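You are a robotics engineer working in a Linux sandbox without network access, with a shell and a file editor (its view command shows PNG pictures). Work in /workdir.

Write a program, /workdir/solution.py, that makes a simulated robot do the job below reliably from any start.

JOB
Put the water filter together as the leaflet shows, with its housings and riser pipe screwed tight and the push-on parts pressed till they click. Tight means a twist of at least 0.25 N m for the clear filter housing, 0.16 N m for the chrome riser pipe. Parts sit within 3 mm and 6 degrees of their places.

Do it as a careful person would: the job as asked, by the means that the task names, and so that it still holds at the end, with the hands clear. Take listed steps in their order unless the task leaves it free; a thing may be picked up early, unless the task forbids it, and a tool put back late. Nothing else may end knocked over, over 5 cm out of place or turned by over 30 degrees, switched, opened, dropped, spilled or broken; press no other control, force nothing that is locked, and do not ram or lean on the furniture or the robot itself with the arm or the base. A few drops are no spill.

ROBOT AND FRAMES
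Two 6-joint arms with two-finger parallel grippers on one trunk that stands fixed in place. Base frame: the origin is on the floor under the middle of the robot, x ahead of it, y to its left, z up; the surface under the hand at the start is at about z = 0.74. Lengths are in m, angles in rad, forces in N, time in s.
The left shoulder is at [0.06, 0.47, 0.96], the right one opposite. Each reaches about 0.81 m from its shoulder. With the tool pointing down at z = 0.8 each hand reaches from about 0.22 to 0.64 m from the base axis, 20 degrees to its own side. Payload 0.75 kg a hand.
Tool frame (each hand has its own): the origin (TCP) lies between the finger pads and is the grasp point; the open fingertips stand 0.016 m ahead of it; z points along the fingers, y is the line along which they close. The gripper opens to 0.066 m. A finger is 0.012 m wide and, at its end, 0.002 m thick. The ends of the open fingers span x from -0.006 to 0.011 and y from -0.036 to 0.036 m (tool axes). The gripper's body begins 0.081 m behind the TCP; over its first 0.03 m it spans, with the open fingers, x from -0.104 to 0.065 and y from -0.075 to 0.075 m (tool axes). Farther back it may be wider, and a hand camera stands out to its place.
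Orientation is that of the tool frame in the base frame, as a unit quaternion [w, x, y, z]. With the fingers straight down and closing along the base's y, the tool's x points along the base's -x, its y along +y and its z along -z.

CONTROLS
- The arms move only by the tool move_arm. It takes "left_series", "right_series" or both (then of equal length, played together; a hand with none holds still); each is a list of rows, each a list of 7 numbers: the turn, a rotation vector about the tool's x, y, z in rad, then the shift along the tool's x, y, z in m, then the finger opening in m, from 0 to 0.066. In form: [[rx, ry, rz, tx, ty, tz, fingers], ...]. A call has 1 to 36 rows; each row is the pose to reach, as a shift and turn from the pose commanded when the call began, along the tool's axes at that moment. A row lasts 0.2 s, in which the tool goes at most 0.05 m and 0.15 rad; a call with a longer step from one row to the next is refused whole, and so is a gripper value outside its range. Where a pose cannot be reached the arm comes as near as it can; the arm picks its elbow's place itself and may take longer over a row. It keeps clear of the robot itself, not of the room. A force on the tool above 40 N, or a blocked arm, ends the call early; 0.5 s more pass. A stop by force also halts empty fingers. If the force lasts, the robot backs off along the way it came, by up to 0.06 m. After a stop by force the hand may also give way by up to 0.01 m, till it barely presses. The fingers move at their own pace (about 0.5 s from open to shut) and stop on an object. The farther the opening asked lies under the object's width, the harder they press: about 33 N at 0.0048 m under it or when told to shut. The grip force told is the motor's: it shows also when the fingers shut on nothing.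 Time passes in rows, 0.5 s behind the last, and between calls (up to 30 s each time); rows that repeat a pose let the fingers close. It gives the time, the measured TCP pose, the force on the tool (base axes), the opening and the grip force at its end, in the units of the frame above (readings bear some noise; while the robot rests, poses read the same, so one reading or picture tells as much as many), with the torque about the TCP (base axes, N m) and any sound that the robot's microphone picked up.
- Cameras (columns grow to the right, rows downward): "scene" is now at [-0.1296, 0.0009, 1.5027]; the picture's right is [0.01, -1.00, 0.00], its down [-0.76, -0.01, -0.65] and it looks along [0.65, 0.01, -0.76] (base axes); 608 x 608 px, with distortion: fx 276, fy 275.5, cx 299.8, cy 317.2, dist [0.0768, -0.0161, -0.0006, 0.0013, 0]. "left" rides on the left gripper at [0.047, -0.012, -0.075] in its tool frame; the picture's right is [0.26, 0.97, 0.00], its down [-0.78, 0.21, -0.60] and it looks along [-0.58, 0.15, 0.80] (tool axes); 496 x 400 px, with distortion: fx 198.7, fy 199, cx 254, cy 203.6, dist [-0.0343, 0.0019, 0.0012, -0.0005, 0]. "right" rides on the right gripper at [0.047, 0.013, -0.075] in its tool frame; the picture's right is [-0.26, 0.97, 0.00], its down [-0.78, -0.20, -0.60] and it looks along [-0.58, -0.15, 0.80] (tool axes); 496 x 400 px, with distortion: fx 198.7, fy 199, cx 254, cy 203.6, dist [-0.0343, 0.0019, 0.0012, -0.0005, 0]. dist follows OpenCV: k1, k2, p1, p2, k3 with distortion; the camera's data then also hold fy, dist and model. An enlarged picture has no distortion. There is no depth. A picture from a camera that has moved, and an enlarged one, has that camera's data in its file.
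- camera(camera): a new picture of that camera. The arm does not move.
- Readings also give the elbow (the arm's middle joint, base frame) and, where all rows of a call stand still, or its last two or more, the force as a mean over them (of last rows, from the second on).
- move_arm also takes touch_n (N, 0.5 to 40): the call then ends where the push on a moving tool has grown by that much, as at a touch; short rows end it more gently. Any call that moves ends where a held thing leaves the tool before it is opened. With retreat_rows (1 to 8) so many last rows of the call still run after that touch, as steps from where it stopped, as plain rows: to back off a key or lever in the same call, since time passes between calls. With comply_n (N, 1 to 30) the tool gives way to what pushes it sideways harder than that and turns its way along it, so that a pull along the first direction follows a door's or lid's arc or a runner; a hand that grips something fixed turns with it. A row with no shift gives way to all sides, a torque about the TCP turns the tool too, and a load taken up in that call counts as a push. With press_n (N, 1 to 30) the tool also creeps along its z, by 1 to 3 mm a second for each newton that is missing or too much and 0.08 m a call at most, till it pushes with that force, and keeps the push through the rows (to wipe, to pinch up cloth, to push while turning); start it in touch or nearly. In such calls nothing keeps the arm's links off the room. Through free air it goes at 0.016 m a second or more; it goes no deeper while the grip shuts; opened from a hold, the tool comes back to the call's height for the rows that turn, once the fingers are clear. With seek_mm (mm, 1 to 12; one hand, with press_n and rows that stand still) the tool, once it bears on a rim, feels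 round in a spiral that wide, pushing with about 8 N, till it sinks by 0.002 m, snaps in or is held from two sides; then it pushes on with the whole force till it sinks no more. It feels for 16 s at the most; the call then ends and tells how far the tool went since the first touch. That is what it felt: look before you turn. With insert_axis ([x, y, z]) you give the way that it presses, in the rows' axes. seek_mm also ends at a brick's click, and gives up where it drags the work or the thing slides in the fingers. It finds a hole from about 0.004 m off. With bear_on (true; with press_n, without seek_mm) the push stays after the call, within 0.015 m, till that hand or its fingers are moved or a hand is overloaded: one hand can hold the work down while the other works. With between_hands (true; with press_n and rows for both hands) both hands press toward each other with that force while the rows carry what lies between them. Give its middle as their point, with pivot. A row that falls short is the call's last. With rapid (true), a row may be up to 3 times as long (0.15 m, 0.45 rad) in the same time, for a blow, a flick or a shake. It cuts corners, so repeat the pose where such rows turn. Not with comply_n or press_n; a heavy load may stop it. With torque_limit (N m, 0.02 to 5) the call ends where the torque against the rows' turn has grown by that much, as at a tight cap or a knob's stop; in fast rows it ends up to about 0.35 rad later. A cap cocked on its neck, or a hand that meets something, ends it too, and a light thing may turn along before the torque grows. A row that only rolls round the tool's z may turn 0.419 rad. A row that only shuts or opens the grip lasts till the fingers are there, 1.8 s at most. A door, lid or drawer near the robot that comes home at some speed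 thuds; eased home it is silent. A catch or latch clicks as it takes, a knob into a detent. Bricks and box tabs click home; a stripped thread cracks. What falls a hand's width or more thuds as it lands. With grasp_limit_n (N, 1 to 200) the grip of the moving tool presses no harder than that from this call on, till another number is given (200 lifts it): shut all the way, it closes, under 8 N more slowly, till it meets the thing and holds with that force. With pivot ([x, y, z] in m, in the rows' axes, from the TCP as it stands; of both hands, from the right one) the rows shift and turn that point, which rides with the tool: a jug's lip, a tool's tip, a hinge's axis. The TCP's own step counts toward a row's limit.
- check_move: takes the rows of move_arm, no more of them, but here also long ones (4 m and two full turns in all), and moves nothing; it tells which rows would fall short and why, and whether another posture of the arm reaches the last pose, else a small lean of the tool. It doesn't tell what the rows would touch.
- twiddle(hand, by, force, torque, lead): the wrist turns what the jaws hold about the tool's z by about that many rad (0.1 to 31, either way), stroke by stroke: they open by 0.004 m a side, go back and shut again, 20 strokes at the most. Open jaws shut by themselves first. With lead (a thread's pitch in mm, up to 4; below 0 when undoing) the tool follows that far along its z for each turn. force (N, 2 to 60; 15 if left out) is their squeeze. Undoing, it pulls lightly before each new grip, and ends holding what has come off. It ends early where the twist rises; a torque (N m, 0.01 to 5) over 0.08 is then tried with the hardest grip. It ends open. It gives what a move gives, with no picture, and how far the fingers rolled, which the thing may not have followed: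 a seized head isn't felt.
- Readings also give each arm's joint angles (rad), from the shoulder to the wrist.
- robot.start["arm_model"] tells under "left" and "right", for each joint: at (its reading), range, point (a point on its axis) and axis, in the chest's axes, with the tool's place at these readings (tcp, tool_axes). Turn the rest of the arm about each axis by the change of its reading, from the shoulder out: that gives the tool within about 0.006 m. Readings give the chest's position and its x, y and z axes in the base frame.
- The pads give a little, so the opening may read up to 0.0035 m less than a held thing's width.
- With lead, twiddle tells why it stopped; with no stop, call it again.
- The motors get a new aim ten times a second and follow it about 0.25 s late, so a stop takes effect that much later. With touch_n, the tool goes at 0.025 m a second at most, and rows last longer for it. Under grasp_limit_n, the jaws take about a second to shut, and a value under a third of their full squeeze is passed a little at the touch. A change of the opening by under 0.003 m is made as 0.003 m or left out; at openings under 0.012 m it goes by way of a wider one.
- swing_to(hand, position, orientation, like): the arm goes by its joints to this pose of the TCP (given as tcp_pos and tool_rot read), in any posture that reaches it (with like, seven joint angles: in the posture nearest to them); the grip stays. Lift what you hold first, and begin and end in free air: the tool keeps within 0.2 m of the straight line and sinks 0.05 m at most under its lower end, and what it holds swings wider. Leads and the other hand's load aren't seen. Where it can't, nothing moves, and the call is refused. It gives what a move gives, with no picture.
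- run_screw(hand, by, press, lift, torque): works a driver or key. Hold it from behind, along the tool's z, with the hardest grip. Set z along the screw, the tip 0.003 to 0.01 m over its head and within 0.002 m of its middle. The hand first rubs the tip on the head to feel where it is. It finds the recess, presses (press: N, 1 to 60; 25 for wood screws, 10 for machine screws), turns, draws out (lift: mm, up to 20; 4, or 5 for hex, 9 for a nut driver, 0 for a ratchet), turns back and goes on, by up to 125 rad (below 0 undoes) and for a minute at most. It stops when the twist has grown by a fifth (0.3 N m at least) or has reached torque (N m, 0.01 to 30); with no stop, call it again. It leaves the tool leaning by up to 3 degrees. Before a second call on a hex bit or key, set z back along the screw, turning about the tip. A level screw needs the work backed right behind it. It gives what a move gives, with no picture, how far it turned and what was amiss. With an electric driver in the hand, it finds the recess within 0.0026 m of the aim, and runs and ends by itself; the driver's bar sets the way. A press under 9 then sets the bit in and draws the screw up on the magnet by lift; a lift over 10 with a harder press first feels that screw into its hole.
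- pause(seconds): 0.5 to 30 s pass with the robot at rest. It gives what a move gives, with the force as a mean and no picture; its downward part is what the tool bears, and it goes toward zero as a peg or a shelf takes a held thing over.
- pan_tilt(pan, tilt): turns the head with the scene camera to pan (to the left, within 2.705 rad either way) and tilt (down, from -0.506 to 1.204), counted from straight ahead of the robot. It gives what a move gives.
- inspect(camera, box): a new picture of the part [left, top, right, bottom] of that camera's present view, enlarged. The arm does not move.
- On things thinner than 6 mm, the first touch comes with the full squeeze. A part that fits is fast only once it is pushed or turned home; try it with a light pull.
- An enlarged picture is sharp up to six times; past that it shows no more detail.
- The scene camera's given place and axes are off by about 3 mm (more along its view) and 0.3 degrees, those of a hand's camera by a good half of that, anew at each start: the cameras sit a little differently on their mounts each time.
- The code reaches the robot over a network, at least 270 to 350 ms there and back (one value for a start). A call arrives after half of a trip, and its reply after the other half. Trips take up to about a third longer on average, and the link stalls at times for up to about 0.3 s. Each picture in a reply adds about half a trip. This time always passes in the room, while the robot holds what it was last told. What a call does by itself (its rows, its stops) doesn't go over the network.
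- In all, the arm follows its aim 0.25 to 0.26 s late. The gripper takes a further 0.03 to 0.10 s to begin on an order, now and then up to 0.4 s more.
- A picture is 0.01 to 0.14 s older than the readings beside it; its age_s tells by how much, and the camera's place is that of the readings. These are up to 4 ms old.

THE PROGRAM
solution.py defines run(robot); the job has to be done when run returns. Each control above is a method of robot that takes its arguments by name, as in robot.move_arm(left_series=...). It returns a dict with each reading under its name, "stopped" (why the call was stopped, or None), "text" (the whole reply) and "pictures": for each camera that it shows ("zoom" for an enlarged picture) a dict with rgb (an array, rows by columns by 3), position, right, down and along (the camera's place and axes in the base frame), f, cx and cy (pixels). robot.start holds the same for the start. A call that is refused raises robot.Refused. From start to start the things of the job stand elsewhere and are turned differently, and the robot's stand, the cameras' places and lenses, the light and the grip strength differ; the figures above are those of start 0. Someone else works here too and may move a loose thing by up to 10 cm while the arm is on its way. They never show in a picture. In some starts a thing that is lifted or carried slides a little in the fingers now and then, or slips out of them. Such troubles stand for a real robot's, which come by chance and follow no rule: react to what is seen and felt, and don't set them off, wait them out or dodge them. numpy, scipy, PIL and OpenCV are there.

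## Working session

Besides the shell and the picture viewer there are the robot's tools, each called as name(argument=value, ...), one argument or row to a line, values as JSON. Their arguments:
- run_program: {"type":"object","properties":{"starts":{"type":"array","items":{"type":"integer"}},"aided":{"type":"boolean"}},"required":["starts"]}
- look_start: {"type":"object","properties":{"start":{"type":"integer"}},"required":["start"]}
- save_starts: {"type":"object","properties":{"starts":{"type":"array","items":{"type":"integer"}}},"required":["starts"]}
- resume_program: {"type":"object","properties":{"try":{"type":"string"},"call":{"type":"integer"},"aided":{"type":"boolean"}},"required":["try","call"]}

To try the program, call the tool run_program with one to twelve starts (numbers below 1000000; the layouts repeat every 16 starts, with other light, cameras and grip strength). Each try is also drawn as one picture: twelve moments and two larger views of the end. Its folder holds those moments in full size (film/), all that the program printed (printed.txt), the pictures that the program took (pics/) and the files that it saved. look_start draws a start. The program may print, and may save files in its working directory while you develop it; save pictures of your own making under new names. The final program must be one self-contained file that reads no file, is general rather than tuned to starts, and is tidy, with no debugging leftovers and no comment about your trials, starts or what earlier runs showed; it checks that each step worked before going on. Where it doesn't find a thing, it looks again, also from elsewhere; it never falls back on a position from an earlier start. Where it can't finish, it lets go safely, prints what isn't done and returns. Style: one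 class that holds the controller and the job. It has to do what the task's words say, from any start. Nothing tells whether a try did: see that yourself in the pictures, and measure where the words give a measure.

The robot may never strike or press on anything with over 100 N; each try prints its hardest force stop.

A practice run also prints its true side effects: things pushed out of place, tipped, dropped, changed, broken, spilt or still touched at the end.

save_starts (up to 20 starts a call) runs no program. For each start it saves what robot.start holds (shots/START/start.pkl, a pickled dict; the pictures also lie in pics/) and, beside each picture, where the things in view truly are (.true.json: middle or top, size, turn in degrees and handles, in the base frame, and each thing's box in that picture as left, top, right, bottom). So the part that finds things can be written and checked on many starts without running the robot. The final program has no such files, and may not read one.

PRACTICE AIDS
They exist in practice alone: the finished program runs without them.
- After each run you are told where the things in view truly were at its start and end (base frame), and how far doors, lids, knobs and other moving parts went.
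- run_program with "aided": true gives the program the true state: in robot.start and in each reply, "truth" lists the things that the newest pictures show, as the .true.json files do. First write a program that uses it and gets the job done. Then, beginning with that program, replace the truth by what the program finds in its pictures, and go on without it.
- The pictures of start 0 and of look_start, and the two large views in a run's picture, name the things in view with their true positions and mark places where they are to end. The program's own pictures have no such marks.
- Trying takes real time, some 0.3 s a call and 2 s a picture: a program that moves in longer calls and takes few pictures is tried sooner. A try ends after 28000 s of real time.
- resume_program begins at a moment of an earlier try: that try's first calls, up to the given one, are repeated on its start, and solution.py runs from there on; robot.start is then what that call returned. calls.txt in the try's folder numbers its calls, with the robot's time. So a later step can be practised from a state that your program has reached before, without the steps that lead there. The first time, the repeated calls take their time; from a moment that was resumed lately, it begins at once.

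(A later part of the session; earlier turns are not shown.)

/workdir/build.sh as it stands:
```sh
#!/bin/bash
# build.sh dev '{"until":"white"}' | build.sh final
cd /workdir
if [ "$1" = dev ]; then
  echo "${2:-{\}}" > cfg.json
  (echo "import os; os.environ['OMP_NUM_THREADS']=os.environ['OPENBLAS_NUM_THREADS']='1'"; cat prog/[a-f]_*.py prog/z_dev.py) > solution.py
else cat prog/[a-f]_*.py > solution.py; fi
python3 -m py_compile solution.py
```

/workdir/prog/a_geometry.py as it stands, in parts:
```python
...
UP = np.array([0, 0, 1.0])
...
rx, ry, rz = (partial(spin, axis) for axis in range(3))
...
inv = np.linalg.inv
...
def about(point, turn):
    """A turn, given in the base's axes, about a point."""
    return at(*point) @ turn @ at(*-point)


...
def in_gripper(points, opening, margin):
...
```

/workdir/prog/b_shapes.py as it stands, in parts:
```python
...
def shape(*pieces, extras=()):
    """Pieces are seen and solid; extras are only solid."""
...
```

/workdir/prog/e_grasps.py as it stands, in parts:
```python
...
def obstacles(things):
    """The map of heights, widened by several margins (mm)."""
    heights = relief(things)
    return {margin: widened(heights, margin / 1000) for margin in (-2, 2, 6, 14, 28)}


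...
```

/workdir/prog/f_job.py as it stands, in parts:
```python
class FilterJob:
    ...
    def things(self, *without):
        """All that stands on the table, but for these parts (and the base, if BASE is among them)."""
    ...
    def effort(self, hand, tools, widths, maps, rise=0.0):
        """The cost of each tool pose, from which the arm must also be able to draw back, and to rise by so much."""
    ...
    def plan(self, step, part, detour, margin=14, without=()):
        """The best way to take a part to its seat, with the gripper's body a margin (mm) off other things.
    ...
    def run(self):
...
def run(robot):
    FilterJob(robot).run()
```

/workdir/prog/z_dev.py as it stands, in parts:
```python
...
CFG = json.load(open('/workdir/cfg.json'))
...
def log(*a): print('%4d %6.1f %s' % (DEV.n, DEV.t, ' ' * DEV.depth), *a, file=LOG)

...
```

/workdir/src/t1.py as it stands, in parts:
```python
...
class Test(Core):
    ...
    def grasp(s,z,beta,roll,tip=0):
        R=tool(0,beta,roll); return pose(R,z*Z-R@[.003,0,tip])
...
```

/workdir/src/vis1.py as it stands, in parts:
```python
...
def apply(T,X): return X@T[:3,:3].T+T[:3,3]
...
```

```bash
cd /workdir && cat prog/e_grasps.py && grep -n "SWINGS\|MOST_M" prog/*.py | head; ls runs/053_start74/st runs/058_start106 runs/060_start74; cat runs/058_start106/printed.txt | head -40
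```

```text
# ---------------------------------------------------------------- grasps

STANDOFF, CRUISE = 0.065, 0.86
ROBOT_RELIEF = relief([])
AZIMUTHS = np.arange(24) * PI / 12
LEANS, SWINGS = np.arange(0, 3.1, 0.2), np.arange(0.25, 1.8, 0.25)

# Where a part can be held: height, width, and how much less good that is than the best hold.
CARTRIDGE_HOLDS = [(0.064, 0.0286, 0), (0.045, 0.0286, 0.4), (0.072, 0.0286, 0.8)]
HOLDS = {
    "ring": [(-0.001, 0.004, 0), (0.001, 0.004, 0.7), (0.003, 0.004, 1.2)],
    "white": CARTRIDGE_HOLDS, "black": CARTRIDGE_HOLDS, "green": CARTRIDGE_HOLDS,
    "housing": [(0.062, 0.0508, 0), (0.046, 0.0508, 0.4)],
    "connector": [(0.019, 0.018, 0), (0.022, 0.018, 0.3)],
    "riser": [(0.05, 0.015, 0), (0.066, 0.015, 0.3), (0.034, 0.015, 0.4)],
    "spout": [(0.007, 0.024, 0), (0.013, 0.024, 0), (0.019, 0.024, 0), (0.033, 0.007, 2)],
    "knob": [(0.009, 0.0256, 0), (0.005, 0.0256, 1.5)],
}


def hold(z, lean, roll, reach, y=0.0):
    """The tool in a part's frame, when the part's axis passes between the pads, reach beyond the TCP."""
    return at(0, y, z) @ aim(0, lean, roll) @ at(-0.003, 0, -reach)


@lru_cache(maxsize=None)
def grasps(kind):
    """All the ways to hold a part, each at all azimuths: tool poses in its frame, widths and costs."""
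    leans = LEANS[1:6] if kind == "ring" else LEANS[:8] if HOLDS[kind] is CARTRIDGE_HOLDS else LEANS
    reaches = {"ring": (0.016,), "housing": (0.002,)}.get(kind, (0.005, 0.0085, 0.012))
    found = []
    for (z, width, cost), lean, roll, reach in product(HOLDS[kind], leans, (0, PI), reaches):
        poses = rz(AZIMUTHS) @ hold(z, lean, roll, reach, 0.0245 * (kind == "ring"))
        points = apply(inv(poses if kind == "spout" else poses[:1]), SHAPES[kind].hull)
        clash = (in_gripper(points, width + 0.003, 0) | in_gripper(points, width + PLAY, 0)).any(1)
        cost += 0.4 * lean + 2 * (lean > 1.5 and kind != "knob") + 12 * (reach - reaches[0]) + 1.2e4 * (reach - reaches[0]) ** 2
        if not clash.all():
            found.append((poses, width, np.where(clash, np.inf, np.full(len(poses), cost))))
    return [np.array(column) for column in zip(*found)]


def obstacles(things):
    """The map of heights, widened by several margins (mm)."""
    heights = relief(things)
    return {margin: widened(heights, margin / 1000) for margin in (-2, 2, 6, 14, 28)}


def depth_in(heights, points):
    """How far the deepest of each set of points lies in the map."""
    return (heights[cells(points)] - points[..., 2]).max(-1)


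def crowding(maps, hand, q, tools, widths):
    """How close the arm comes to other things in each of these poses; infinite where it would hit them."""
    body = np.concatenate([apply(tools, BODY), apply(links(hand, q)[1], FOREARM)], -2)
    cost = np.where(depth_in(maps[14], body) > -0.006, np.inf, 0.7 * (depth_in(maps[28], body) > -0.02))
    free = np.isfinite(cost)
    fingers = apply(tools[free], fingers_at(widths[free]))
    where = cells(fingers)
    depth = {margin: (maps[margin][where] - fingers[..., 2]).max(-1) for margin in (-2, 2, 6, 14)}
    cost[free] += (np.where(depth[-2] > 0.0015, np.inf, 0) + 0.4 * (depth[2] > -0.0015)
                   + np.clip((depth[2] - 0.001) * 1200, 0, 5) + np.clip((depth[6] - 0.002) * 200, 0, 1.2)
                   + np.clip((depth[14] - 0.003) * 50, 0, 0.4))
    return cost


def best_pair(kind, picks, places):
    """The best hand and grasp for a pick and a place, and how the part is spun about its axis at the place.

    The spout alone isn't round, and stays as it is pressed on, so it is never spun.
    """
    poses, widths, costs = grasps(kind)
    spins = wrap(AZIMUTHS - AZIMUTHS[:, None])
    barred = np.where((kind == "spout") & (spins != 0), np.inf, 0)
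    totals = {hand: (costs + picks[hand])[:, :, None] + places[hand][:, None] + barred for hand in picks if hand in places}
    hand = min(totals, key=lambda hand: totals[hand].min())
    k, before, after = np.unravel_index(totals[hand].argmin(), totals[hand].shape)
    return {"cost": totals[hand].min(), "hand": hand, "grasp": poses[k, before], "width": widths[k], "spin": spins[before, after]}


def best_stretch(costs, lengths):
    """The run of samples that best combines length and ease: (cost, first index, last index)."""
    options = [(costs[k:k + n + 1].max() + costs[k:k + n + 1].mean() + 14 / n, k, k + n)
               for n in lengths for k in range(len(costs) - n)]
    return min(options)


# ---------------------------------------------------------------- the job

def fitting(kind, x, stops, rest, seat, **ways):
    """A step. Heights of the part's foot over the table: where it meets things, where it rests, where it ends.

    reach is how far from a shoulder its seat may lie; behind is the same for a seat behind the housings.
    lead is how far toward the shoulder a close fit is aimed, since the hand swings outward as it sinks.
    """
    return SimpleNamespace(kind=kind, x=x, stops=stops, rest=rest, seat=seat,
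                           **{"reach": 0.69, "behind": 0.69, "lead": 0, "pitch": 0, "strokes": (), "shoulder": None, **ways})


def strokes(z, width, reach, angle, squeeze, tight=None):
    """Turning by a grip at this height; it ends after angle, or when the twist stays above tight (N m)."""
    return SimpleNamespace(z=z, width=width, reach=reach, angle=angle, squeeze=squeeze, tight=tight)


LEAFLET_STEPS = [
    [fitting("ring", x, (0.044,), 0.0475, 0.030) for x in BOSS_X],
    [fitting(colour, x, (0.048,), 0.030, 0.030) for colour, x in zip(("white", "black", "green"), BOSS_X)],
    [fitting("housing", x, (0.11, 0.044), 0.0425, 0.0335, reach=0.67, pitch=0.003,
             strokes=[strokes(0.06, 0.0508, 0.002, 17.8, 20), strokes(0.06, 0.0508, 0.002, 9, 26, 0.26)])
     for x in BOSS_X],
    [fitting("connector", SOCKET_X, (0.044,), 0.035, 0.0325, behind=0.5, lead=0.001, shoulder=(0.028, 0.01))],
    [fitting("riser", STUD_X, (0.042,), 0.036, 0.030, reach=0.68, behind=0.44, pitch=0.0015,
             strokes=[strokes(0.062, 0.015, 0.003, 24, 20), strokes(0.01, 0.0276, 0.009, 9, 200, 0.18)])],
    [fitting("spout", STUD_X, (0.118,), 0.1085, 0.1065, shoulder=(0.0275, 0.007))],
    [fitting("knob", STUD_X, (0.1435,), 0.135, 0.133, shoulder=(0.016, 0))],
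]
PIVOT_X, BOSS_WIDTH = 0.145, 0.0426

# The unknowns: the base's place and turn, the scene camera's error, and for each arm the errors of its joints,
# of its camera's mount and of its shoulder's place.
SLOTS = {"scene": slice(3, 9), "left": slice(9, 24), "right": slice(24, 39)}
DOUBT = np.r_[10, 10, 30, 5, 5, 5, 3, 3, 5, [25, 10, 12, 45, 45, 45, 3, 3, 3, 1.5, 1.5, 2, 2, 2, 2] * 2] / 1000
DRIFT = np.r_[0.15, 0.15, 0.8, np.zeros(6), [0.3, 0.3, 0.3, 0.6, 0.6, 0.6, *np.zeros(9)] * 2] / 1000

# The scene camera's enlarged pictures of the table: middle and size. The last one fills the gaps.
TILES = [(0.405, y, 0.42) for y in (0.39, 0.13, -0.13, -0.39)] + [(0.72, y, 0.51) for y in (0.35, 0, -0.35)] + [(0.6, 0, 1.7)]
PLAUSIBLE, SURE = 1.3, 1.8
# The joints' friction blurs the twist: only a reading of so many times the mark shows that a thread is tight.
BEYOND_DOUBT = 1.35
MOST_MOVES, MOST_MISHAPS = 70, 16
prog/e_grasps.py:8:LEANS, SWINGS = np.arange(0, 3.1, 0.2), np.arange(0.25, 1.8, 0.25)
prog/e_grasps.py:132:MOST_MOVES, MOST_MISHAPS = 70, 16
prog/f_job.py:570:        guesses += [tool @ about(pads, ry(sense * swing)) @ inv(load.grasp) for swing, sense in grid(SWINGS, (-1, 1))]
prog/f_job.py:580:        if found.pose[:3, 2] @ T[:3, 2] < np.cos(SWINGS[1]):
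prog/f_job.py:956:        for _ in range(MOST_MOVES):
prog/f_job.py:959:            if steps is None or mishaps == MOST_MISHAPS:
runs/053_start74/st:
0068.pkl
0083.pkl
0111.pkl
0140.pkl
0171.pkl
0204.pkl
0238.pkl
0270.pkl
0412.pkl
0526.pkl
0738.pkl
0771.pkl
0791.pkl
1082.pkl
1104.pkl
1139.pkl
1158.pkl

runs/058_start106:
calls.txt
film.png
printed.txt
solution.py

runs/060_start74:
calls.txt
film.png
log.txt
ov
printed.txt
solution.py
st
Trying again: the housing can't be made out in the fingers.
Trying again: the housing can't be made out in the fingers.
Trying again: the housing can't be made out in the fingers.
Trying again: the housing can't be made out in the fingers.
Trying again: the housing can't be made out in the fingers.
Trying again: the housing can't be made out in the fingers.
Trying again: the housing can't be made out in the fingers.
Trying again: the housing can't be made out in the fingers.
Trying again: the housing can't be made out in the fingers.
Trying again: the housing can't be made out in the fingers.
Trying again: the housing can't be made out in the fingers.
Trying again: the housing can't be made out in the fingers.
Trying again: the housing can't be made out in the fingers.
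Trying again: the housing can't be made out in the fingers.
Trying again: the housing can't be made out in the fingers.
Trying again: the housing can't be made out in the fingers.
Could not get the hands clear: the housing can't be made out in the fingers.
Not fitted: housing, connector, riser, spout, knob.
```

```bash
cd /workdir && cat > tmp/e41.py <<'EOF'
def experiment(s):
    s.prepare = lambda: None; N = dict(take=0, blind=0)
    take, measure = s.take, s.measure_load
    def swung_take(plan):
        N['take'] += 1
        if N['take'] not in CFG.get('swing', [1]): return take(plan)
        pads = apply(inv(plan.grasp), plan.grasp[2, 3] * UP); maps = obstacles(s.things(plan.part))
        best = None
        for sw in CFG.get('angles', (1.4, -1.4, 1.2, -1.2, 1.0, -1.0, .8, -.8, .6, -.6)):
            g = plan.grasp @ about(pads, ry(sw))
            if in_gripper(apply(inv(g), plan.part.shape.hull), plan.width + 0.003, 0).any(): continue
            c = s.effort(plan.hand, (plan.start @ g)[None], plan.width, maps, .05)[0]
            if c < 8: best = sw; break
        log('SWING', best)
        if best is None: return take(plan)
        p2 = SimpleNamespace(**vars(plan)); p2.grasp = g
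        ok = take(p2)
        if ok:
            L = s.arms[plan.hand].load; L.grasp = L.grasp @ inv(about(pads, ry(best)))
        return ok
    s.take = swung_take
    def blind(hand, views, slip):
        if N['take'] in CFG.get('blind', []): log('BLIND'); return False
        return measure(hand, views, slip)
    s.measure_load = blind
    s.run()
EOF
./build.sh dev '{"resume":"/workdir/runs/053_start74/st/0526.pkl","exp":"/workdir/tmp/e41.py","until":"connector","swing":[1],"mis":6}'; tail -30 runs/060_start74/log.txt | cut -c1-200
```

```text
 527    0.0  PLAN housing 0.0 left 3.9 lean1.0u az-0.3 z61 spin -1.31  0.1s
 527    0.0  take 
 530  938.4   track housing ls q0.49 n108 off [ 0 11 14] [-0.4  5.2 -0.5] d=[-1.3  0.5 -2.5] tilt 91/91 
 537  949.1   closein 4 dFz [-0.4  0.2 -0.3] F [-5.2  0.2  4. ] miss [ 0.7 -1.1 -0.1]
 538  951.0   grip 0.0502 2.7
 543  959.9  insert left housing -1.3089969389957465
 548  971.2   sight left False q0.25 n5 off [ 0.2  0.   0.1 -0.1  0.1  0. ]
 548  971.2   track housing slr q0.47 n193 off [3 1 0] [ 0.3 -0.9 -0.6] d=[-0.3  0.6 -1. ] tilt 0/1 [ -1.  -2. 172.] t1 y117
 552  975.1   sight left False q0.26 n8 off [ 0.8  0.1  0.5 -0.   0.5 -0.1]
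 552  975.1   track housing slr q0.47 n193 off [0 2 0] [0.  0.1 0.2] d=[-0.1  0.8 -0.5] tilt 0/0 [ -1.  -0. 162.] t0 y117
 556  979.5   sight left False q0.30 n17 off [-0.8  0.1  1.1  0.1  0.4  0.7]
 556  979.5   track housing slr q0.47 n182 off [-1  0  0] [-0.  -0.   0.1] d=[-0.7  0.7 -0.4] tilt 0/0 [ 1. -1. 96.] t0 y117
 557  983.5   lower left housing 
 559  986.6    press 3 dz [ 0.1 -0.6  0.1] F [-1.   1.   6.7] op 0.049
 563  992.3  secure housing
 563  992.3   seat_of housing 0.0425
 566  992.3    track housing slr q0.48 n244 off [-1  0  0] [ 0.2  0.1 -0.2] d=[ 0.2  0.1 -0.2] tilt 0/0 [ 0.  0. 88.] t0 y117
 566  992.3   turn housing  17.8
 566  992.3    strokes left lean0.2u az0.0 z61 1.0
 574 1016.9    grip 0.0502 19.0
 668 1206.9    turned housing dz 8.5 twist |0.03| |-0.08| |-0.07| |-0.03| |-0.02| |-0.00| |-0.11| |-0.10| |0.01| |-0.03| |-0.06| |-0.04| |0.00| |-0.02| |-0.04| |-0.04| |-0.06| |-0.01|
 668 1206.9   turn housing  9
 668 1206.9    strokes left lean0.0u az0.0 z62 1.4
 674 1217.0    grip 0.0498 25.6
 694 1246.1    turned housing dz 0.5 twist |-0.04| 0.04 0.01 0.04 0.05 0.03 0.28 0.74 |-0.04| 0.69 |-0.11| 0.67
 694 1246.1   seat_of housing 0.0335
 696 1246.1    track housing sl q0.49 n125 off [-5  4  0] [0.  0.2 0.4] d=[0.  0.2 0.4] tilt 0/0 [ 0.  0. 79.] t0 y111
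 696 1246.1  === ADVANCE connector cpu 11 ([0.454, 0.058, 0.764], 30.0)
 696 1246.1  until
 696 1246.1  END cpu 11 mem 147 undone ['connector', 'riser', 'spout', 'knob']
```

resume_program(
  try="053_start74",
  call=526,
  aided=true,
)

```text
start 74: the program ran to its end; ended at 1379 s after 248 calls; force stops 0; side effects: none; picture: runs/061_start74/film.png
truly, at the start (base frame, m): white filter base middle [0.462, 0.039, 0.764], turned 23.0 degrees; red seal ring middle [0.361, 0.455, 0.757], turned 91.0 degrees; white sediment cartridge middle [0.646, -0.173, 0.78], turned 114.0 degrees; red seal ring middle [0.362, 0.377, 0.757], turned 91.0 degrees; black carbon cartridge middle [0.534, -0.128, 0.78], turned -10.0 degrees; red seal ring middle [0.364, 0.299, 0.757], turned 91.0 degrees; green mineral cartridge middle [0.54, -0.208, 0.788], turned 108.0 degrees; clear filter housing middle [0.451, 0.451, 0.774], turned -179.0 degrees; clear filter housing middle [0.462, 0.379, 0.774], turned 163.0 degrees; clear filter housing middle [0.494, 0.301, 0.793], turned 91.0 degrees; chrome riser pipe middle [0.316, -0.314, 0.759], turned -11.0 degrees; chrome swivel spout middle [0.318, -0.409, 0.757], turned -39.0 degrees; blue tap knob middle [0.392, -0.339, 0.756], turned -38.0 degrees; orange hose connector middle [0.319, -0.196, 0.76], turned -174.0 degrees; beige cartridge board middle [0.422, -0.311, 0.751], turned -89.0 degrees
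truly, at the end (base frame, m): white filter base middle [0.455, 0.058, 0.764], turned 30.0 degrees; red seal ring middle [0.387, 0.018, 0.772], turned 117.0 degrees; white sediment cartridge middle [0.388, 0.019, 0.81], turned 84.0 degrees; red seal ring middle [0.455, 0.057, 0.772], turned 104.0 degrees; black carbon cartridge middle [0.455, 0.058, 0.81], turned 19.0 degrees; red seal ring middle [0.522, 0.096, 0.772], turned 105.0 degrees; green mineral cartridge middle [0.522, 0.097, 0.81], turned 94.0 degrees; clear filter housing middle [0.455, 0.058, 0.819], turned 122.0 degrees; clear filter housing middle [0.387, 0.019, 0.819], turned -146.0 degrees; clear filter housing middle [0.522, 0.097, 0.819], turned -4.0 degrees; chrome riser pipe middle [0.316, -0.314, 0.759], turned -11.0 degrees; chrome swivel spout middle [0.318, -0.409, 0.757], turned -39.0 degrees; blue tap knob middle [0.392, -0.339, 0.756], turned -38.0 degrees; orange hose connector middle [0.319, -0.196, 0.76], turned -174.0 degrees; water filter leaflet middle [0.789, 0.095, 0.873], turned -98.0 degrees; green housing board middle [0.432, 0.378, 0.747], turned -89.0 degrees
Trying again: the housing has swung round in the fingers.
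```

```bash
cd /workdir && cut -c1-190 runs/061_start74/log.txt
```

```text
 527    0.0  === ADVANCE housing cpu 1
 527    0.0  PLAN housing 0.0 left 3.9 lean1.0u az-0.3 z61 spin -1.31  0.1s
 527    0.0  SWING 1.2
 527    0.0  take 
 530  938.7   track housing ls q0.44 n155 off [ 0 13 17] [-1.   5.  -0.4] d=[-1.9  0.3 -2.4] tilt 91/91 
 535  946.9   closein 4 dFz [-4.4 -6.3 -5.2] F [ 8.4 -1.9 -2.6] miss [-0.1  0.5 -0.3]
 536  948.7   grip 0.0498 33.3
 537  950.5  insert left housing -1.3089969389957465
 542  961.8   sight left False q0.12 n8 off [ 0.4 -0.3  0.6  0.3  0.4 -0. ]
 542  961.8   track housing slr q0.15 n209 off [  7 -13   0] [ 4.1 -5.6 -4.9] d=[ 11.1 -16.6 -14.7] tilt 0/69 
 542  961.8   track housing slr q0.14 n183 off [-151 -109    3] [ 4.9 -4.7  6.6] d=[ 11.9 -15.7 -15.2] tilt 10/69 
 542  961.8   track housing slr q0.14 n178 off [-127 -106    4] [ 5.6 -2.7 16.8] d=[ 12.6 -13.7 -16.9] tilt 9/69 
 542  961.8   track housing slr q0.15 n145 off [-147  -91    0] [ 3.4 -2.1 14.6] d=[ 10.4 -13.1  16.9] tilt 9/69 [ -2.  15. 181.] t69 y142
 542  961.8   track housing slr q0.13 n193 off [-107  -97    4] [ 8.7 -6.8  0.7] d=[ 15.7 -17.7 -45. ] tilt 8/69 
 542  961.8   track housing slr q0.13 n179 off [-16 -11   0] [ 0.2 -0.6 -0.3] d=[ 5.3 -8.3 -9.6] tilt 13/69 [ -2.  15. 181.] t69 y142
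 542  961.8   track housing slr q0.16 n124 off [-110  -74    2] [ 1.6  2.3 20. ] d=[ 10.4 -11.8  10.7] tilt 21/69 [ -2.  15. 181.] t69 y142
 542  961.8   track housing slr q0.15 n181 off [-23 -21  -4] [ 2.7 -5.  -4.8] d=[  6.1  -9.8 -12.7] tilt 27/69 [ -2.  15. 181.] t69 y142
 542  961.8   track housing slr q0.15 n168 off [155  94  -1] [ 1.4 -0.4 -6.7] d=[ 11.9 -17.5 -14.6] tilt 18/69 
 542  961.8   track housing slr q0.20 n99 off [235 126 -10] [-3.1  6.9  9. ] d=[-1.2  4.8  3.3] tilt 58/69 [ -2.  15. 181.] t69 y142
 542  961.8   track housing slr q0.14 n200 off [-134  -87    6] [  9.6 -13.2  -2.6] d=[ 21.7 -32.9  -8.4] tilt 51/69 
 542  961.8   track housing slr q0.42 n101 off [186 109  10] [0.2 1.6 1.2] d=[ 0.9  1.5 -1.6] tilt 69/69 [ -2.  15. 181.] t69 y142
 542  961.8   MISHAP the housing has swung round in the fingers
 542  961.8  recover
 542  961.8   set_aside left
 542  961.8    put_down left 
 545  974.2     track housing ls q0.44 n68 off [-1  3 -2] [-0.9 -0.   1.4] d=[-0.2  0.2 -0.7] tilt 90/90 
 548  980.3     press 3.0 dz [-0.1 -0.   1.2] F [-5.5  5.9 10.3] op 0.0498
 549  982.2     press 3.0 dz [ 0.1 -0.2  2.9] F [-5.5  5.2 12.9] op 0.0498
 549  982.2     creep 2 [ 0.1 -0.2 -1.9] F [-5.5  5.2 12.9]
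 562  995.6   large LEAF 2.37 (array([697.3, 109.5]), -8)
 562  995.6   large GB 2.36 (array([437.6, 380.3]), 1)
 562  995.6   large BB 2.19 (array([ 429.5, -311.3]), 1)
 563  995.6   survey 
 563  995.6    track housing s q0.56 n89 off [-1  2 -2] [ 1.2 -2.4 -0.1] d=[-1.5 -0.1  0.1] tilt 91/91 
 563  995.6    track connector s q0.54 n41 off [0 0 3] [-0.6  0.7 -0.3] d=[-0.5  1.2  0.2] tilt 89/90 
 563  995.6    track riser s q0.37 n51 off [ 0  0 -4] [-0.8  1.2 -0.3] d=[-0.5  1.2  0.2] tilt 96/96 
 563  995.6    track spout s q0.33 n51 off [-1  0  0] [-0.9  1.4 -0.4] d=[-0.7  0.4 -0.5] tilt 88/90 
 563  995.6    track knob s q0.69 n20 off [0 0 0] [-1.   1.2 -0.3] d=[ 0.1  0.9 -0.1] tilt 0/0 
 563  995.6  === ADVANCE housing cpu 14 ([0.454, 0.058, 0.764], 30.0)
 563  995.6  PLAN housing 0.0 left 4.1 lean1.0u az0.0 z61 spin -1.57  0.1s
 563  995.6  take 
 566 1010.2   track housing ls q0.50 n87 off [-3  6  0] [ 1.3 -2.  -1.1] d=[-1.4  0.3 -1. ] tilt 90/91 
 571 1018.4   closein 4 dFz [0.7 0.4 1.1] F [ 0.  -0.8  4.2] miss [0.7 0.8 0.8]
 572 1020.2   grip 0.049 32.3
 573 1022.0  insert left housing -1.5707963267948966
 580 1035.0   sight left False q0.27 n5 off [ 0.9 -0.5  1.1  0.6  0.6 -0.1]
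 580 1035.0   track housing slr q0.46 n171 off [ 0 -8  0] [ 0.2 -0.9  0. ] d=[-0.8  1.  -1. ] tilt 0/0 [  0.  -1. 172.] t0 y99
 584 1040.0   sight left False q0.28 n7 off [ 0.6 -0.5  1.1  0.6  0.5  0. ]
 584 1040.0   track housing slr q0.45 n170 off [0 4 0] [0.2 0.1 0.1] d=[-0.2  0.5 -0.2] tilt 0/0 [  0.   0. 162.] t0 y99
 584 1040.0   resync left [ 1.1 -3.3 -0.1 -8.  -0.4  7.6]
 589 1046.4   sight left False q0.37 n16 off [-1.4 -0.4  0.9  0.   0.4  1.1]
 589 1046.4   track housing slr q0.45 n169 off [-1 -1  0] [0.1 0.  0.5] d=[-0.5 -0.1  0.1] tilt 0/0 [ 0.  0. 96.] t0 y98
 592 1054.5   lower left housing 
 594 1057.6    press 3 dz [ 0.6 -0.5  0.6] F [-3.8  4.6  8.4] op 0.049
 598 1063.4  secure housing
 598 1063.4   seat_of housing 0.0425
 601 1063.4    track housing slr q0.49 n246 off [-1 -2  0] [-0.   0.2  0. ] d=[-0.   0.2  0. ] tilt 0/0 [ 0.  0. 88.] t0 y98
 601 1063.4   turn housing  17.8
 601 1063.4    strokes left lean0.2u az0.0 z61 0.7
 609 1086.5    grip 0.0498 18.8
 744 1332.7    turned housing dz 8.5 twist |0.02| |-0.05| |-0.07| |-0.07| |-0.04| |-0.04| |0.00| |-0.02| |-0.05| |-0.06| |-0.11| |-0.04| |-0.05| |-0.04| |-0.02| |-0.03| |-0.05| |-0.01| |-0.0
 744 1332.7   turn housing  9
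 744 1332.7    strokes left lean0.0u az0.0 z62 1.4
 752 1349.1    grip 0.0502 26.1
 772 1378.1    turned housing dz 0.5 twist |-0.04| 0.07 0.04 -0.01 0.04 0.09 0.27 0.84 |-0.03| 0.83 |-0.12| 0.72
 772 1378.1   seat_of housing 0.0335
 774 1378.1    track housing sl q0.49 n125 off [-3  1  0] [0.2 0.2 0.2] d=[0.2 0.2 0.2] tilt 0/0 [ 0.  0. 79.] t0 y91
 774 1378.1  === ADVANCE connector cpu 36 ([0.455, 0.058, 0.764], 30.0)
 774 1378.1  until
 774 1378.1  END cpu 36 mem 233 undone ['connector', 'riser', 'spout', 'knob']
```

View /workdir/runs/061_start74/film.png

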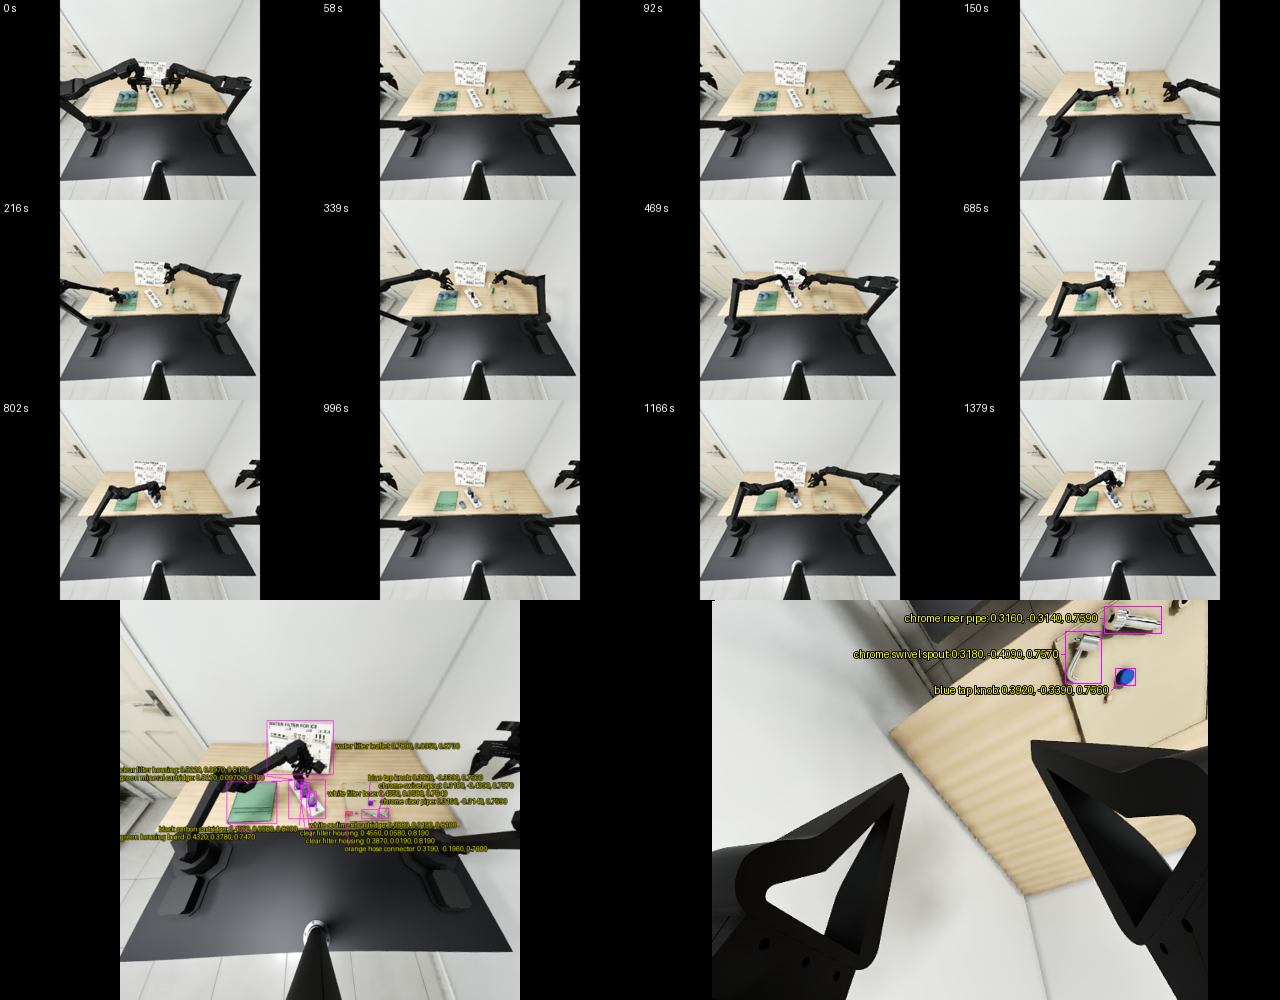

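```bash
cd /workdir && cat > tmp/e42.py <<'EOF'
def experiment(s):
    s.prepare = lambda: None; N = {}; cur = [None]
    take, measure = s.take, s.measure_load
    def swung_take(plan):
        k = plan.part.kind; N[k] = N.get(k, 0) + 1; cur[0] = k
        if N[k] > 1 or k not in CFG['swing']: return take(plan)
        pads = apply(inv(plan.grasp), plan.grasp[2, 3] * UP); maps = obstacles(s.things(plan.part))
        best = None
        for sw in CFG.get('angles', (1.4, -1.4, 1.2, -1.2, 1.0, -1.0, .8, -.8, .6, -.6)):
            g = plan.grasp @ about(pads, ry(sw))
            if in_gripper(apply(inv(g), plan.part.shape.hull), plan.width + 0.003, 0).any(): continue
            c = s.effort(plan.hand, (plan.start @ g)[None], plan.width, maps, .05)[0]
            if c < 6: best = sw; break
        log('SWING', best)
        if best is None: return take(plan)
        p2 = SimpleNamespace(**vars(plan)); p2.grasp = g
        ok = take(p2)
        if ok:
            L = s.arms[plan.hand].load; L.grasp = L.grasp @ inv(about(pads, ry(best)))
        return ok
    s.take = swung_take
    def blind(hand, views, slip):
        if cur[0] in CFG.get('blind', []) and N[cur[0]] == 1: log('BLIND'); return False
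        return measure(hand, views, slip)
    s.measure_load = blind
    s.run()
EOF
./build.sh dev '{"resume":"/workdir/runs/053_start64/st/0696.pkl","exp":"/workdir/tmp/e42.py","swing":["connector","riser","spout","knob"],"blind":["riser"],"mis":12}'
```

```text
(no output)
```

resume_program(
  try="053_start64",
  call=696,
  aided=true,
)

```text
start 64: the program ran to its end; ended at 2127 s after 447 calls; force stops 0; side effects: none; picture: runs/062_start64/film.png
truly, at the start (base frame, m): white filter base middle [0.436, 0.074, 0.764], turned -168.0 degrees; red seal ring middle [0.362, 0.417, 0.757], turned 101.0 degrees; white sediment cartridge middle [0.511, -0.276, 0.788], turned 48.0 degrees; red seal ring middle [0.377, 0.34, 0.757], turned 101.0 degrees; black carbon cartridge middle [0.573, -0.324, 0.788], turned 89.0 degrees; red seal ring middle [0.391, 0.264, 0.757], turned 101.0 degrees; green mineral cartridge middle [0.632, -0.121, 0.78], turned 44.0 degrees; clear filter housing middle [0.457, 0.421, 0.774], turned -16.0 degrees; clear filter housing middle [0.505, 0.365, 0.793], turned 101.0 degrees; clear filter housing middle [0.481, 0.295, 0.774], turned 90.0 degrees; chrome riser pipe middle [0.441, -0.253, 0.759], turned -98.0 degrees; chrome swivel spout middle [0.388, -0.354, 0.757], turned -108.0 degrees; blue tap knob middle [0.47, -0.336, 0.756], turned 130.0 degrees; orange hose connector middle [0.49, -0.22, 0.757], turned 30.0 degrees; green housing board middle [0.446, 0.353, 0.747], turned -79.0 degrees; beige cartridge board middle [0.445, -0.275, 0.751], turned -90.0 degrees
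truly, at the end (base frame, m): white filter base middle [0.433, 0.086, 0.764], turned -163.0 degrees; red seal ring middle [0.359, 0.063, 0.772], turned -126.0 degrees; white sediment cartridge middle [0.508, 0.109, 0.81], turned 170.0 degrees; red seal ring middle [0.432, 0.086, 0.772], turned -35.0 degrees; black carbon cartridge middle [0.433, 0.087, 0.81], turned 62.0 degrees; red seal ring middle [0.507, 0.108, 0.772], turned 24.0 degrees; green mineral cartridge middle [0.358, 0.063, 0.81], turned 32.0 degrees; clear filter housing middle [0.433, 0.086, 0.819], turned 61.0 degrees; clear filter housing middle [0.507, 0.109, 0.819], turned -8.0 degrees; clear filter housing middle [0.358, 0.064, 0.819], turned -138.0 degrees; chrome riser pipe middle [0.301, 0.046, 0.814], turned -129.0 degrees; chrome swivel spout middle [0.293, 0.069, 0.865], turned -163.0 degrees; blue tap knob middle [0.301, 0.046, 0.882], turned 178.0 degrees
Trying again: the connector has swung round in the fingers.
Trying again: the knob has swung round in the fingers.
The water filter is assembled.
```

```bash
cd /workdir && grep -v "sight \|large \|press \|grip " runs/062_start64/log.txt | cut -c1-170 | head -190
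```

```text
 697    0.0  === ADVANCE connector cpu 2
 697    0.0  PLAN riser ASIDE right 10.8 lean1.4d az0.3 z54 spin -0.26 rest 24.0s
 697    0.0  SWING None
 697    0.0  take 
 701 1284.9   track riser rs q0.41 n72 off [ -3  19 -97] [-3.9  2.7  3.2] d=[-1.9  0.5  1.4] tilt 96/96 
 706 1293.0   closein 4 dFz [-1.   1.   0.6] F [-5.2 -3.9  4.1] miss [ 0.3 -0.6 -0.1]
 708 1296.0  put_down right 
 712 1305.2   BLIND
 719 1319.3   creep 7 [ -1.1   0.2 -28.8] F [-9.   0.6 12.5]
 722 1323.6  === ADVANCE connector cpu 27 ([0.433, 0.086, 0.764], -163.0)
 722 1323.6  PLAN connector -0.136 right 5.7 lean1.0u az0.0 z21 spin 0.00 rest 7.2s
 722 1323.6  SWING 1.2
 722 1323.6  take 
 725 1335.6   track connector rs q0.66 n78 off [-5 -2  0] [-1.6  0.2 -0.6] d=[-0.8  0.1 -1.1] tilt 89/90 
 730 1343.5   closein 4 dFz [-1.4  1.1  2.4] F [ 1.9 -2.3  6. ] miss [-0.6 -0.1 -3.9]
 732 1346.5  put_down right 
 736 1357.5   track connector rs q0.19 n26 off [ 4  2 -5] [ 1.2  0.9 -2.5] d=[-2.7  3.1 -1.7] tilt 89/159 
 736 1357.5   track connector rs q0.24 n25 off [-46 -84  -8] [ 6.8 -3.   3.2] d=[ 2.9 -0.8 -8. ] tilt 95/159 
 736 1357.5   track connector rs q0.30 n13 off [30 44 -9] [ 7.  -1.2  7.9] d=[ 3.1  1.  20.7] tilt 86/159 
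 736 1357.5   track connector rs q0.23 n24 off [-28 -54  -3] [ 3.8 -1.4 -1.5] d=[-0.   0.8 -1.5] tilt 107/159 
 736 1357.5   track connector rs q0.20 n23 off [3 4 0] [-0.6  1.   2.6] d=[-4.4  3.1  4.2] tilt 75/159 
 736 1357.5   track connector rs q0.25 n23 off [ -7 -18  -2] [ 4.1 -1.8  0.1] d=[ 0.6  0.2 -0.5] tilt 119/159 
 736 1357.5   track connector rs q0.20 n18 off [-22 -39  -2] [ 1.2  0.  -1.1] d=[-2.4  2.   1.2] tilt 63/159 
 736 1357.5   track connector rs q0.25 n17 off [ 7 12  0] [ 2.3 -1.   2.2] d=[-0.9  0.8  0.9] tilt 132/159 
 736 1357.5   track connector rs q0.22 n16 off [10 22 -5] [ 4.1 -0.8  5.4] d=[0.9 1.  8.3] tilt 45/159 
 736 1357.5   track connector rs q0.51 n22 off [-44 -99  -6] [ 4.2 -2.7 -0.4] d=[ 1.5 -1.2 -2.2] tilt 153/159 
 736 1357.5   MISHAP the connector has swung round in the fingers
 736 1357.5  recover
 736 1357.5   set_aside right
 736 1357.5    put_down right 
 739 1366.0     track connector rs q0.63 n51 off [-74 -42   8] [ 0.3 -0.7  2.3] d=[-0.6 -0.8 -1.7] tilt 94/95 
 743 1374.0     creep 2 [ 0.3  0.1 -2.6] F [-11.2  -1.   14.1]
 756 1381.8   survey 
 756 1381.8    track connector s q0.61 n38 off [ 1  0 -3] [ 0.9  1.1 -0. ] d=[-1.2 -0.4 -0. ] tilt 89/90 
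 756 1381.8    track riser s q0.40 n54 off [  0  -4 -49] [-1.7  4.9 -1.1] d=[ 0.3 -0.6 -1.4] tilt 95/96 
 756 1381.8    track spout s q0.37 n62 off [0 0 6] [-1.   0.6 -0.3] d=[-0.5  0.4 -1.6] tilt 89/90 
 756 1381.8    track knob s q0.68 n20 off [0 0 0] [-1.2  0.4 -0.3] d=[-1.1  0.4  0.4] tilt 0/0 
 756 1381.8  === ADVANCE connector cpu 46 ([0.433, 0.086, 0.764], -163.0)
 756 1381.8  PLAN connector -0.136 right 5.9 lean1.4u az0.0 z18 spin 0.00 rest 7.5s
 756 1381.8  take 
 759 1404.8   track connector rs q0.64 n74 off [ 6  3 -1] [ 1.6  0.9 -1.1] d=[-0.5 -0.6 -1.1] tilt 89/90 
 764 1413.0   closein 4 dFz [0.  0.8 0.1] F [2.3 0.6 3.3] miss [ 0.2  0.9 -0.4]
 766 1416.0  put_down right 
 769 1421.0   track connector rs q0.52 n24 off [ 5 10  0] [ 0.2 -0.1 -0.1] d=[-1.3 -0.1 -1. ] tilt 89/91 
 772 1427.0   creep 1 [ 0.2  0.3 -0.3] F [-5.2 -8.2 13.5]
 775 1431.3  === ADVANCE connector cpu 55 ([0.433, 0.086, 0.764], -163.0)
 775 1431.3  PLAN connector -0.136 left 2.1 lean0.8u az0.0 z25 spin 1.05  0.2s
 775 1431.3  take 
 779 1442.5   track connector ls q0.44 n35 off [ 6 11  6] [ 0.2 -0.7  0.8] d=[-0.9  0.8  0.8] tilt 89/90 
 784 1450.3   closein 4 dFz [ 0.3  0.8 -0.4] F [-2.7 10.   3.7] miss [-0.4  0.1 -0.6]
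 786 1453.4  insert left connector 1.0471975511965974
 791 1471.0   track connector sl q0.42 n43 off [-5  1  0] [-0.1 -1.5 -0.5] d=[ 0.5  0.2 -0.3] tilt 0/1 [-136.   -0.   84.] t1 y-108
 795 1476.4   track connector sl q0.39 n36 off [0 0 0] [-0.2 -0.1 -0.2] d=[ 0.6  0.3 -0.3] tilt 0/1 [-135.   -1.   71.] t1 y-108
 800 1485.1   unsettled [ 0.6 -1.1  1.6] tol 0.9 q [ 35. 102.  93.  85. 120. 136.] err [ 1.4 -0.6 -4.2 -0.1  0.2 -6.1] bias [ 1.2 -1.1  2.3 -0.8 -2.9  2.8] lead [ -1.5 -1
 800 1485.1   lower left connector 
 806 1496.3    HEARD snap
 810 1502.0  secure connector
 810 1502.0   seat_of connector 0.0325
 812 1502.0    track connector sl q0.48 n29 off [-8  3  0] [ 0.2 -0.1 -0.5] d=[ 0.2 -0.  -0.5] tilt 0/0 [-136.   -0.   54.] t0 y-108
 812 1502.0  === ADVANCE riser cpu 60 ([0.433, 0.086, 0.764], -163.0)
 812 1502.0  PLAN riser 0.138 right 2.9 lean1.2d az0.3 z72 spin -1.83  0.5s
 812 1502.0  take 
 815 1508.6   track riser rs q0.41 n107 off [  0  17 -72] [-1.3  4.6 -0.3] d=[ 0.5 -1.  -0.5] tilt 96/96 
 820 1517.1   closein 4 dFz [-7.3 -8.7 -0.4] F [ 6.3 -1.   2.3] miss [-0.3 -0.7 -0.9]
 822 1520.2  insert right riser -1.8325957145940457
 828 1532.1   track riser slr q0.36 n140 off [ 9 17  0] [-0.1  1.4 -0.8] d=[0.1 0.3 0.1] tilt 1/1 [138.  -0. 103.] t1 y34
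 832 1537.5   track riser slr q0.39 n137 off [ 0 -2  0] [ 0.  -0.1  0.3] d=[-0.3  0.6  0. ] tilt 0/0 [138.   2.  94.] t0 y34
 833 1542.2   lower right riser 
 839 1551.3  secure riser
 839 1551.3   seat_of riser 0.036
 842 1551.3    track riser slr q0.37 n164 off [-8  1  0] [0.1 0.  0.3] d=[0.1 0.7 0.3] tilt 0/0 [138.   1.  80.] t0 y34
 842 1551.3   turn riser  24
 842 1551.3    strokes left lean0.2u az0.0 z64 1.0
 974 1829.7    turned riser dz 5.7 twist |-0.01| |-0.01| |-0.02| |-0.02| |-0.03| |-0.01| |-0.00| |-0.04| |0.00| |-0.05| |0.00| |-0.04| |0.01| |-0.01| |0.02| |0.02| |0.02|
 974 1829.7   turn riser  9
 974 1829.7    strokes right lean1.0d az0.0 z17 0.3
1034 1924.2    turned riser dz 0.3 twist |-0.23| 0.01 0.02 |-0.03| 0.05 0.08 |-0.17| 0.18 0.01 |-0.12| 0.21 0.02 |-0.17| 0.28 |-0.12| 0.23 0.23 |-0.09| 0.17 0.24 |0.01| 0
1034 1924.2   seat_of riser 0.03
1036 1924.2    track riser sr q0.36 n109 off [-9  1  0] [-0.4  0.1 -0.1] d=[-0.5  0.2 -0.1] tilt 0/0 [138.  -0.  74.] t0 y34
1036 1924.2  === ADVANCE spout cpu 84 ([0.433, 0.086, 0.764], -163.0)
1036 1924.2  PLAN spout 0.138 right 3.7 lean1.0d az-2.6 z28 spin 0.00  1.0s
1036 1924.2  SWING None
1036 1924.2  take 
1039 1935.5   track spout rs q0.47 n70 off [-14  -1   1] [-1.7  0.1 -0.1] d=[-0.8 -0.5 -1.4] tilt 90/90 
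1044 1943.6   closein 4 dFz [0.9 2.9 5.3] F [-2.3 -0.5  8.7] miss [ 0.4 -1.5 -2.9]
1046 1946.7  insert right spout 0.0
1051 1959.2   track spout slr q0.41 n128 off [-65  16 -26] [ 0.5 -0.5 -4.4] d=[ 0.7 -0.8  0. ] tilt 4/5 [137. -24. 149.] t5 y-2
1056 1965.9   track spout slr q0.36 n133 off [-5  5 -8] [0.2 0.  0.1] d=[ 0.2 -0.1 -0.1] tilt 0/1 [138. -24. 142.] t1 y0
1057 1971.3   lower right spout 
1061 1978.8    HEARD snap
1065 1984.1  secure spout
1065 1984.1   seat_of spout 0.1065
1068 1984.1    track spout slr q0.42 n180 off [  9 -15  -2] [-0.4 -0.  -0.9] d=[ 0.6 -0.2 -1.1] tilt 1/0 [139. -25. 125.] t0 y0
1068 1984.1  === ADVANCE knob cpu 95 ([0.433, 0.086, 0.764], -163.0)
1068 1984.1  PLAN knob 0.138 right 0.9 lean0.2d az0.0 z21 spin -3.14  0.4s
1068 1984.1  SWING 1.0
1068 1984.1  take 
1071 1995.7   track knob rs q0.66 n32 off [  1 -11   0] [-0.2 -0.3 -0.7] d=[-0.3 -1.  -0. ] tilt 0/0 
1078 2005.8   closein 4 dFz [1.  1.2 0.6] F [-0.2  0.   2.8] miss [ 0.3  0.2 -1.1]
1080 2008.9  insert right knob -3.141592653589793
1085 2014.9   track knob slr q0.25 n19 off [ 18 -64   0] [10.4  2.3  5.3] d=[-3.1 -2.4 -0.4] tilt 3/57 [125.  -2. 173.] t57 y-65
1085 2014.9   track knob slr q0.20 n36 off [  6 -30   0] [  1.4   1.4 -12.1] d=[-12.2  -3.4 -29.8] tilt 1/57 [125.  -2. 173.] t57 y-65
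1085 2014.9   track knob slr q0.28 n15 off [-7 25  0] [-1.2 -0.8  0.7] d=[-14.8  -5.5   7. ] tilt 1/57 [125.  -2. 173.] t57 y-65
1085 2014.9   track knob slr q0.33 n24 off [ 19 -63   0] [6.8 2.9 6.2] d=[-3.4 -0.8  1. ] tilt 18/57 [125.  -2. 173.] t57 y-65
1085 2014.9   track knob slr q0.27 n19 off [  42 -145    0] [14.2  3.4  4.8] d=[-2.7 -2.5 -0.4] tilt 5/57 [125.  -2. 173.] t57 y-65
1085 2014.9   track knob slr q0.30 n20 off [ 17 -55   0] [4.3 1.5 3.8] d=[-2.7 -1.2 -0.1] tilt 31/57 [125.  -2. 173.] t57 y-65
1085 2014.9   track knob slr q0.22 n24 off [-3 27  0] [-3.1  1.5 -4.3] d=[-23.1  -5.2  -8.3] tilt 30/57 [125.  -2. 173.] t57 y-65
1085 2014.9   track knob slr q0.39 n22 off [ 13 -42   0] [3.1 0.7 0.8] d=[-1.2 -1.2 -1.1] tilt 45/57 [125.  -2. 173.] t57 y-65
1085 2014.9   track knob slr q0.20 n21 off [-1 19  0] [-2.1  1.4 -2.2] d=[-24.8  -6.2  -4. ] tilt 44/57 [125.  -2. 173.] t57 y-65
1085 2014.9   track knob slr q0.54 n19 off [-4  1 -1] [ 2.1 -0.5 -2.2] d=[-0.1 -1.8 -1.3] tilt 57/57 [125.  -2. 173.] t57 y-65
1085 2014.9   MISHAP the knob has swung round in the fingers
1085 2014.9  recover
1085 2014.9   set_aside right
1085 2014.9    put_down right 
1088 2027.0     track knob rs q0.66 n20 off [-11   0   0] [ 0.5 -0.7  1.7] d=[-0.7 -0.1  0.1] tilt 0/0 
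1091 2032.9     creep 1 [ 2.6 -0.4 -0.7] F [-9.1  2.9 12.5]
1105 2046.5   survey 
1105 2046.5    track knob s q0.69 n22 off [0 0 0] [2.6 1.1 0.4] d=[-1.8 -0.2  0.4] tilt 0/0 
1105 2046.5  === ADVANCE knob cpu 108 ([0.433, 0.086, 0.764], -163.0)
1105 2046.5  PLAN knob 0.138 right 0.9 lean0.2d az0.0 z21 spin -2.62  0.4s
1105 2046.5  take 
1108 2062.6   track knob rs q0.67 n41 off [ 0 -4  0] [3.5 0.9 0.7] d=[-0.9 -0.5  0.7] tilt 0/0 
1113 2070.6   closein 4 dFz [-0.7  0.1 -0.3] F [2.  0.3 3.1] miss [ 0.2 -0.   0.1]
1115 2073.7  insert right knob -2.617993877991495
1120 2084.8   track knob slr q0.46 n30 off [ 25 -19   0] [ 1.4  0.9 -1.7] d=[ 0.4  0.4 -0.5] tilt 1/0 [137.  -2. 168.] t0 y-19
1125 2090.9   track knob slr q0.53 n29 off [0 0 0] [ 0.3 -0.4 -0.3] d=[ 0.6 -0.6 -0.6] tilt 0/2 [138.  -1. 159.] t2 y-19
1130 2101.3   lower right knob 
1134 2108.7    HEARD snap
1138 2114.2  secure knob
1138 2114.2   seat_of knob 0.133
1141 2114.2    track knob slr q0.52 n62 off [8 0 0] [0.  0.1 1. ] d=[-0.1  0.1 -0. ] tilt 0/0 [138.  -0. 142.] t0 y-19
1141 2114.2  finish
1143 2126.4  END cpu 116 mem 244 undone []
```

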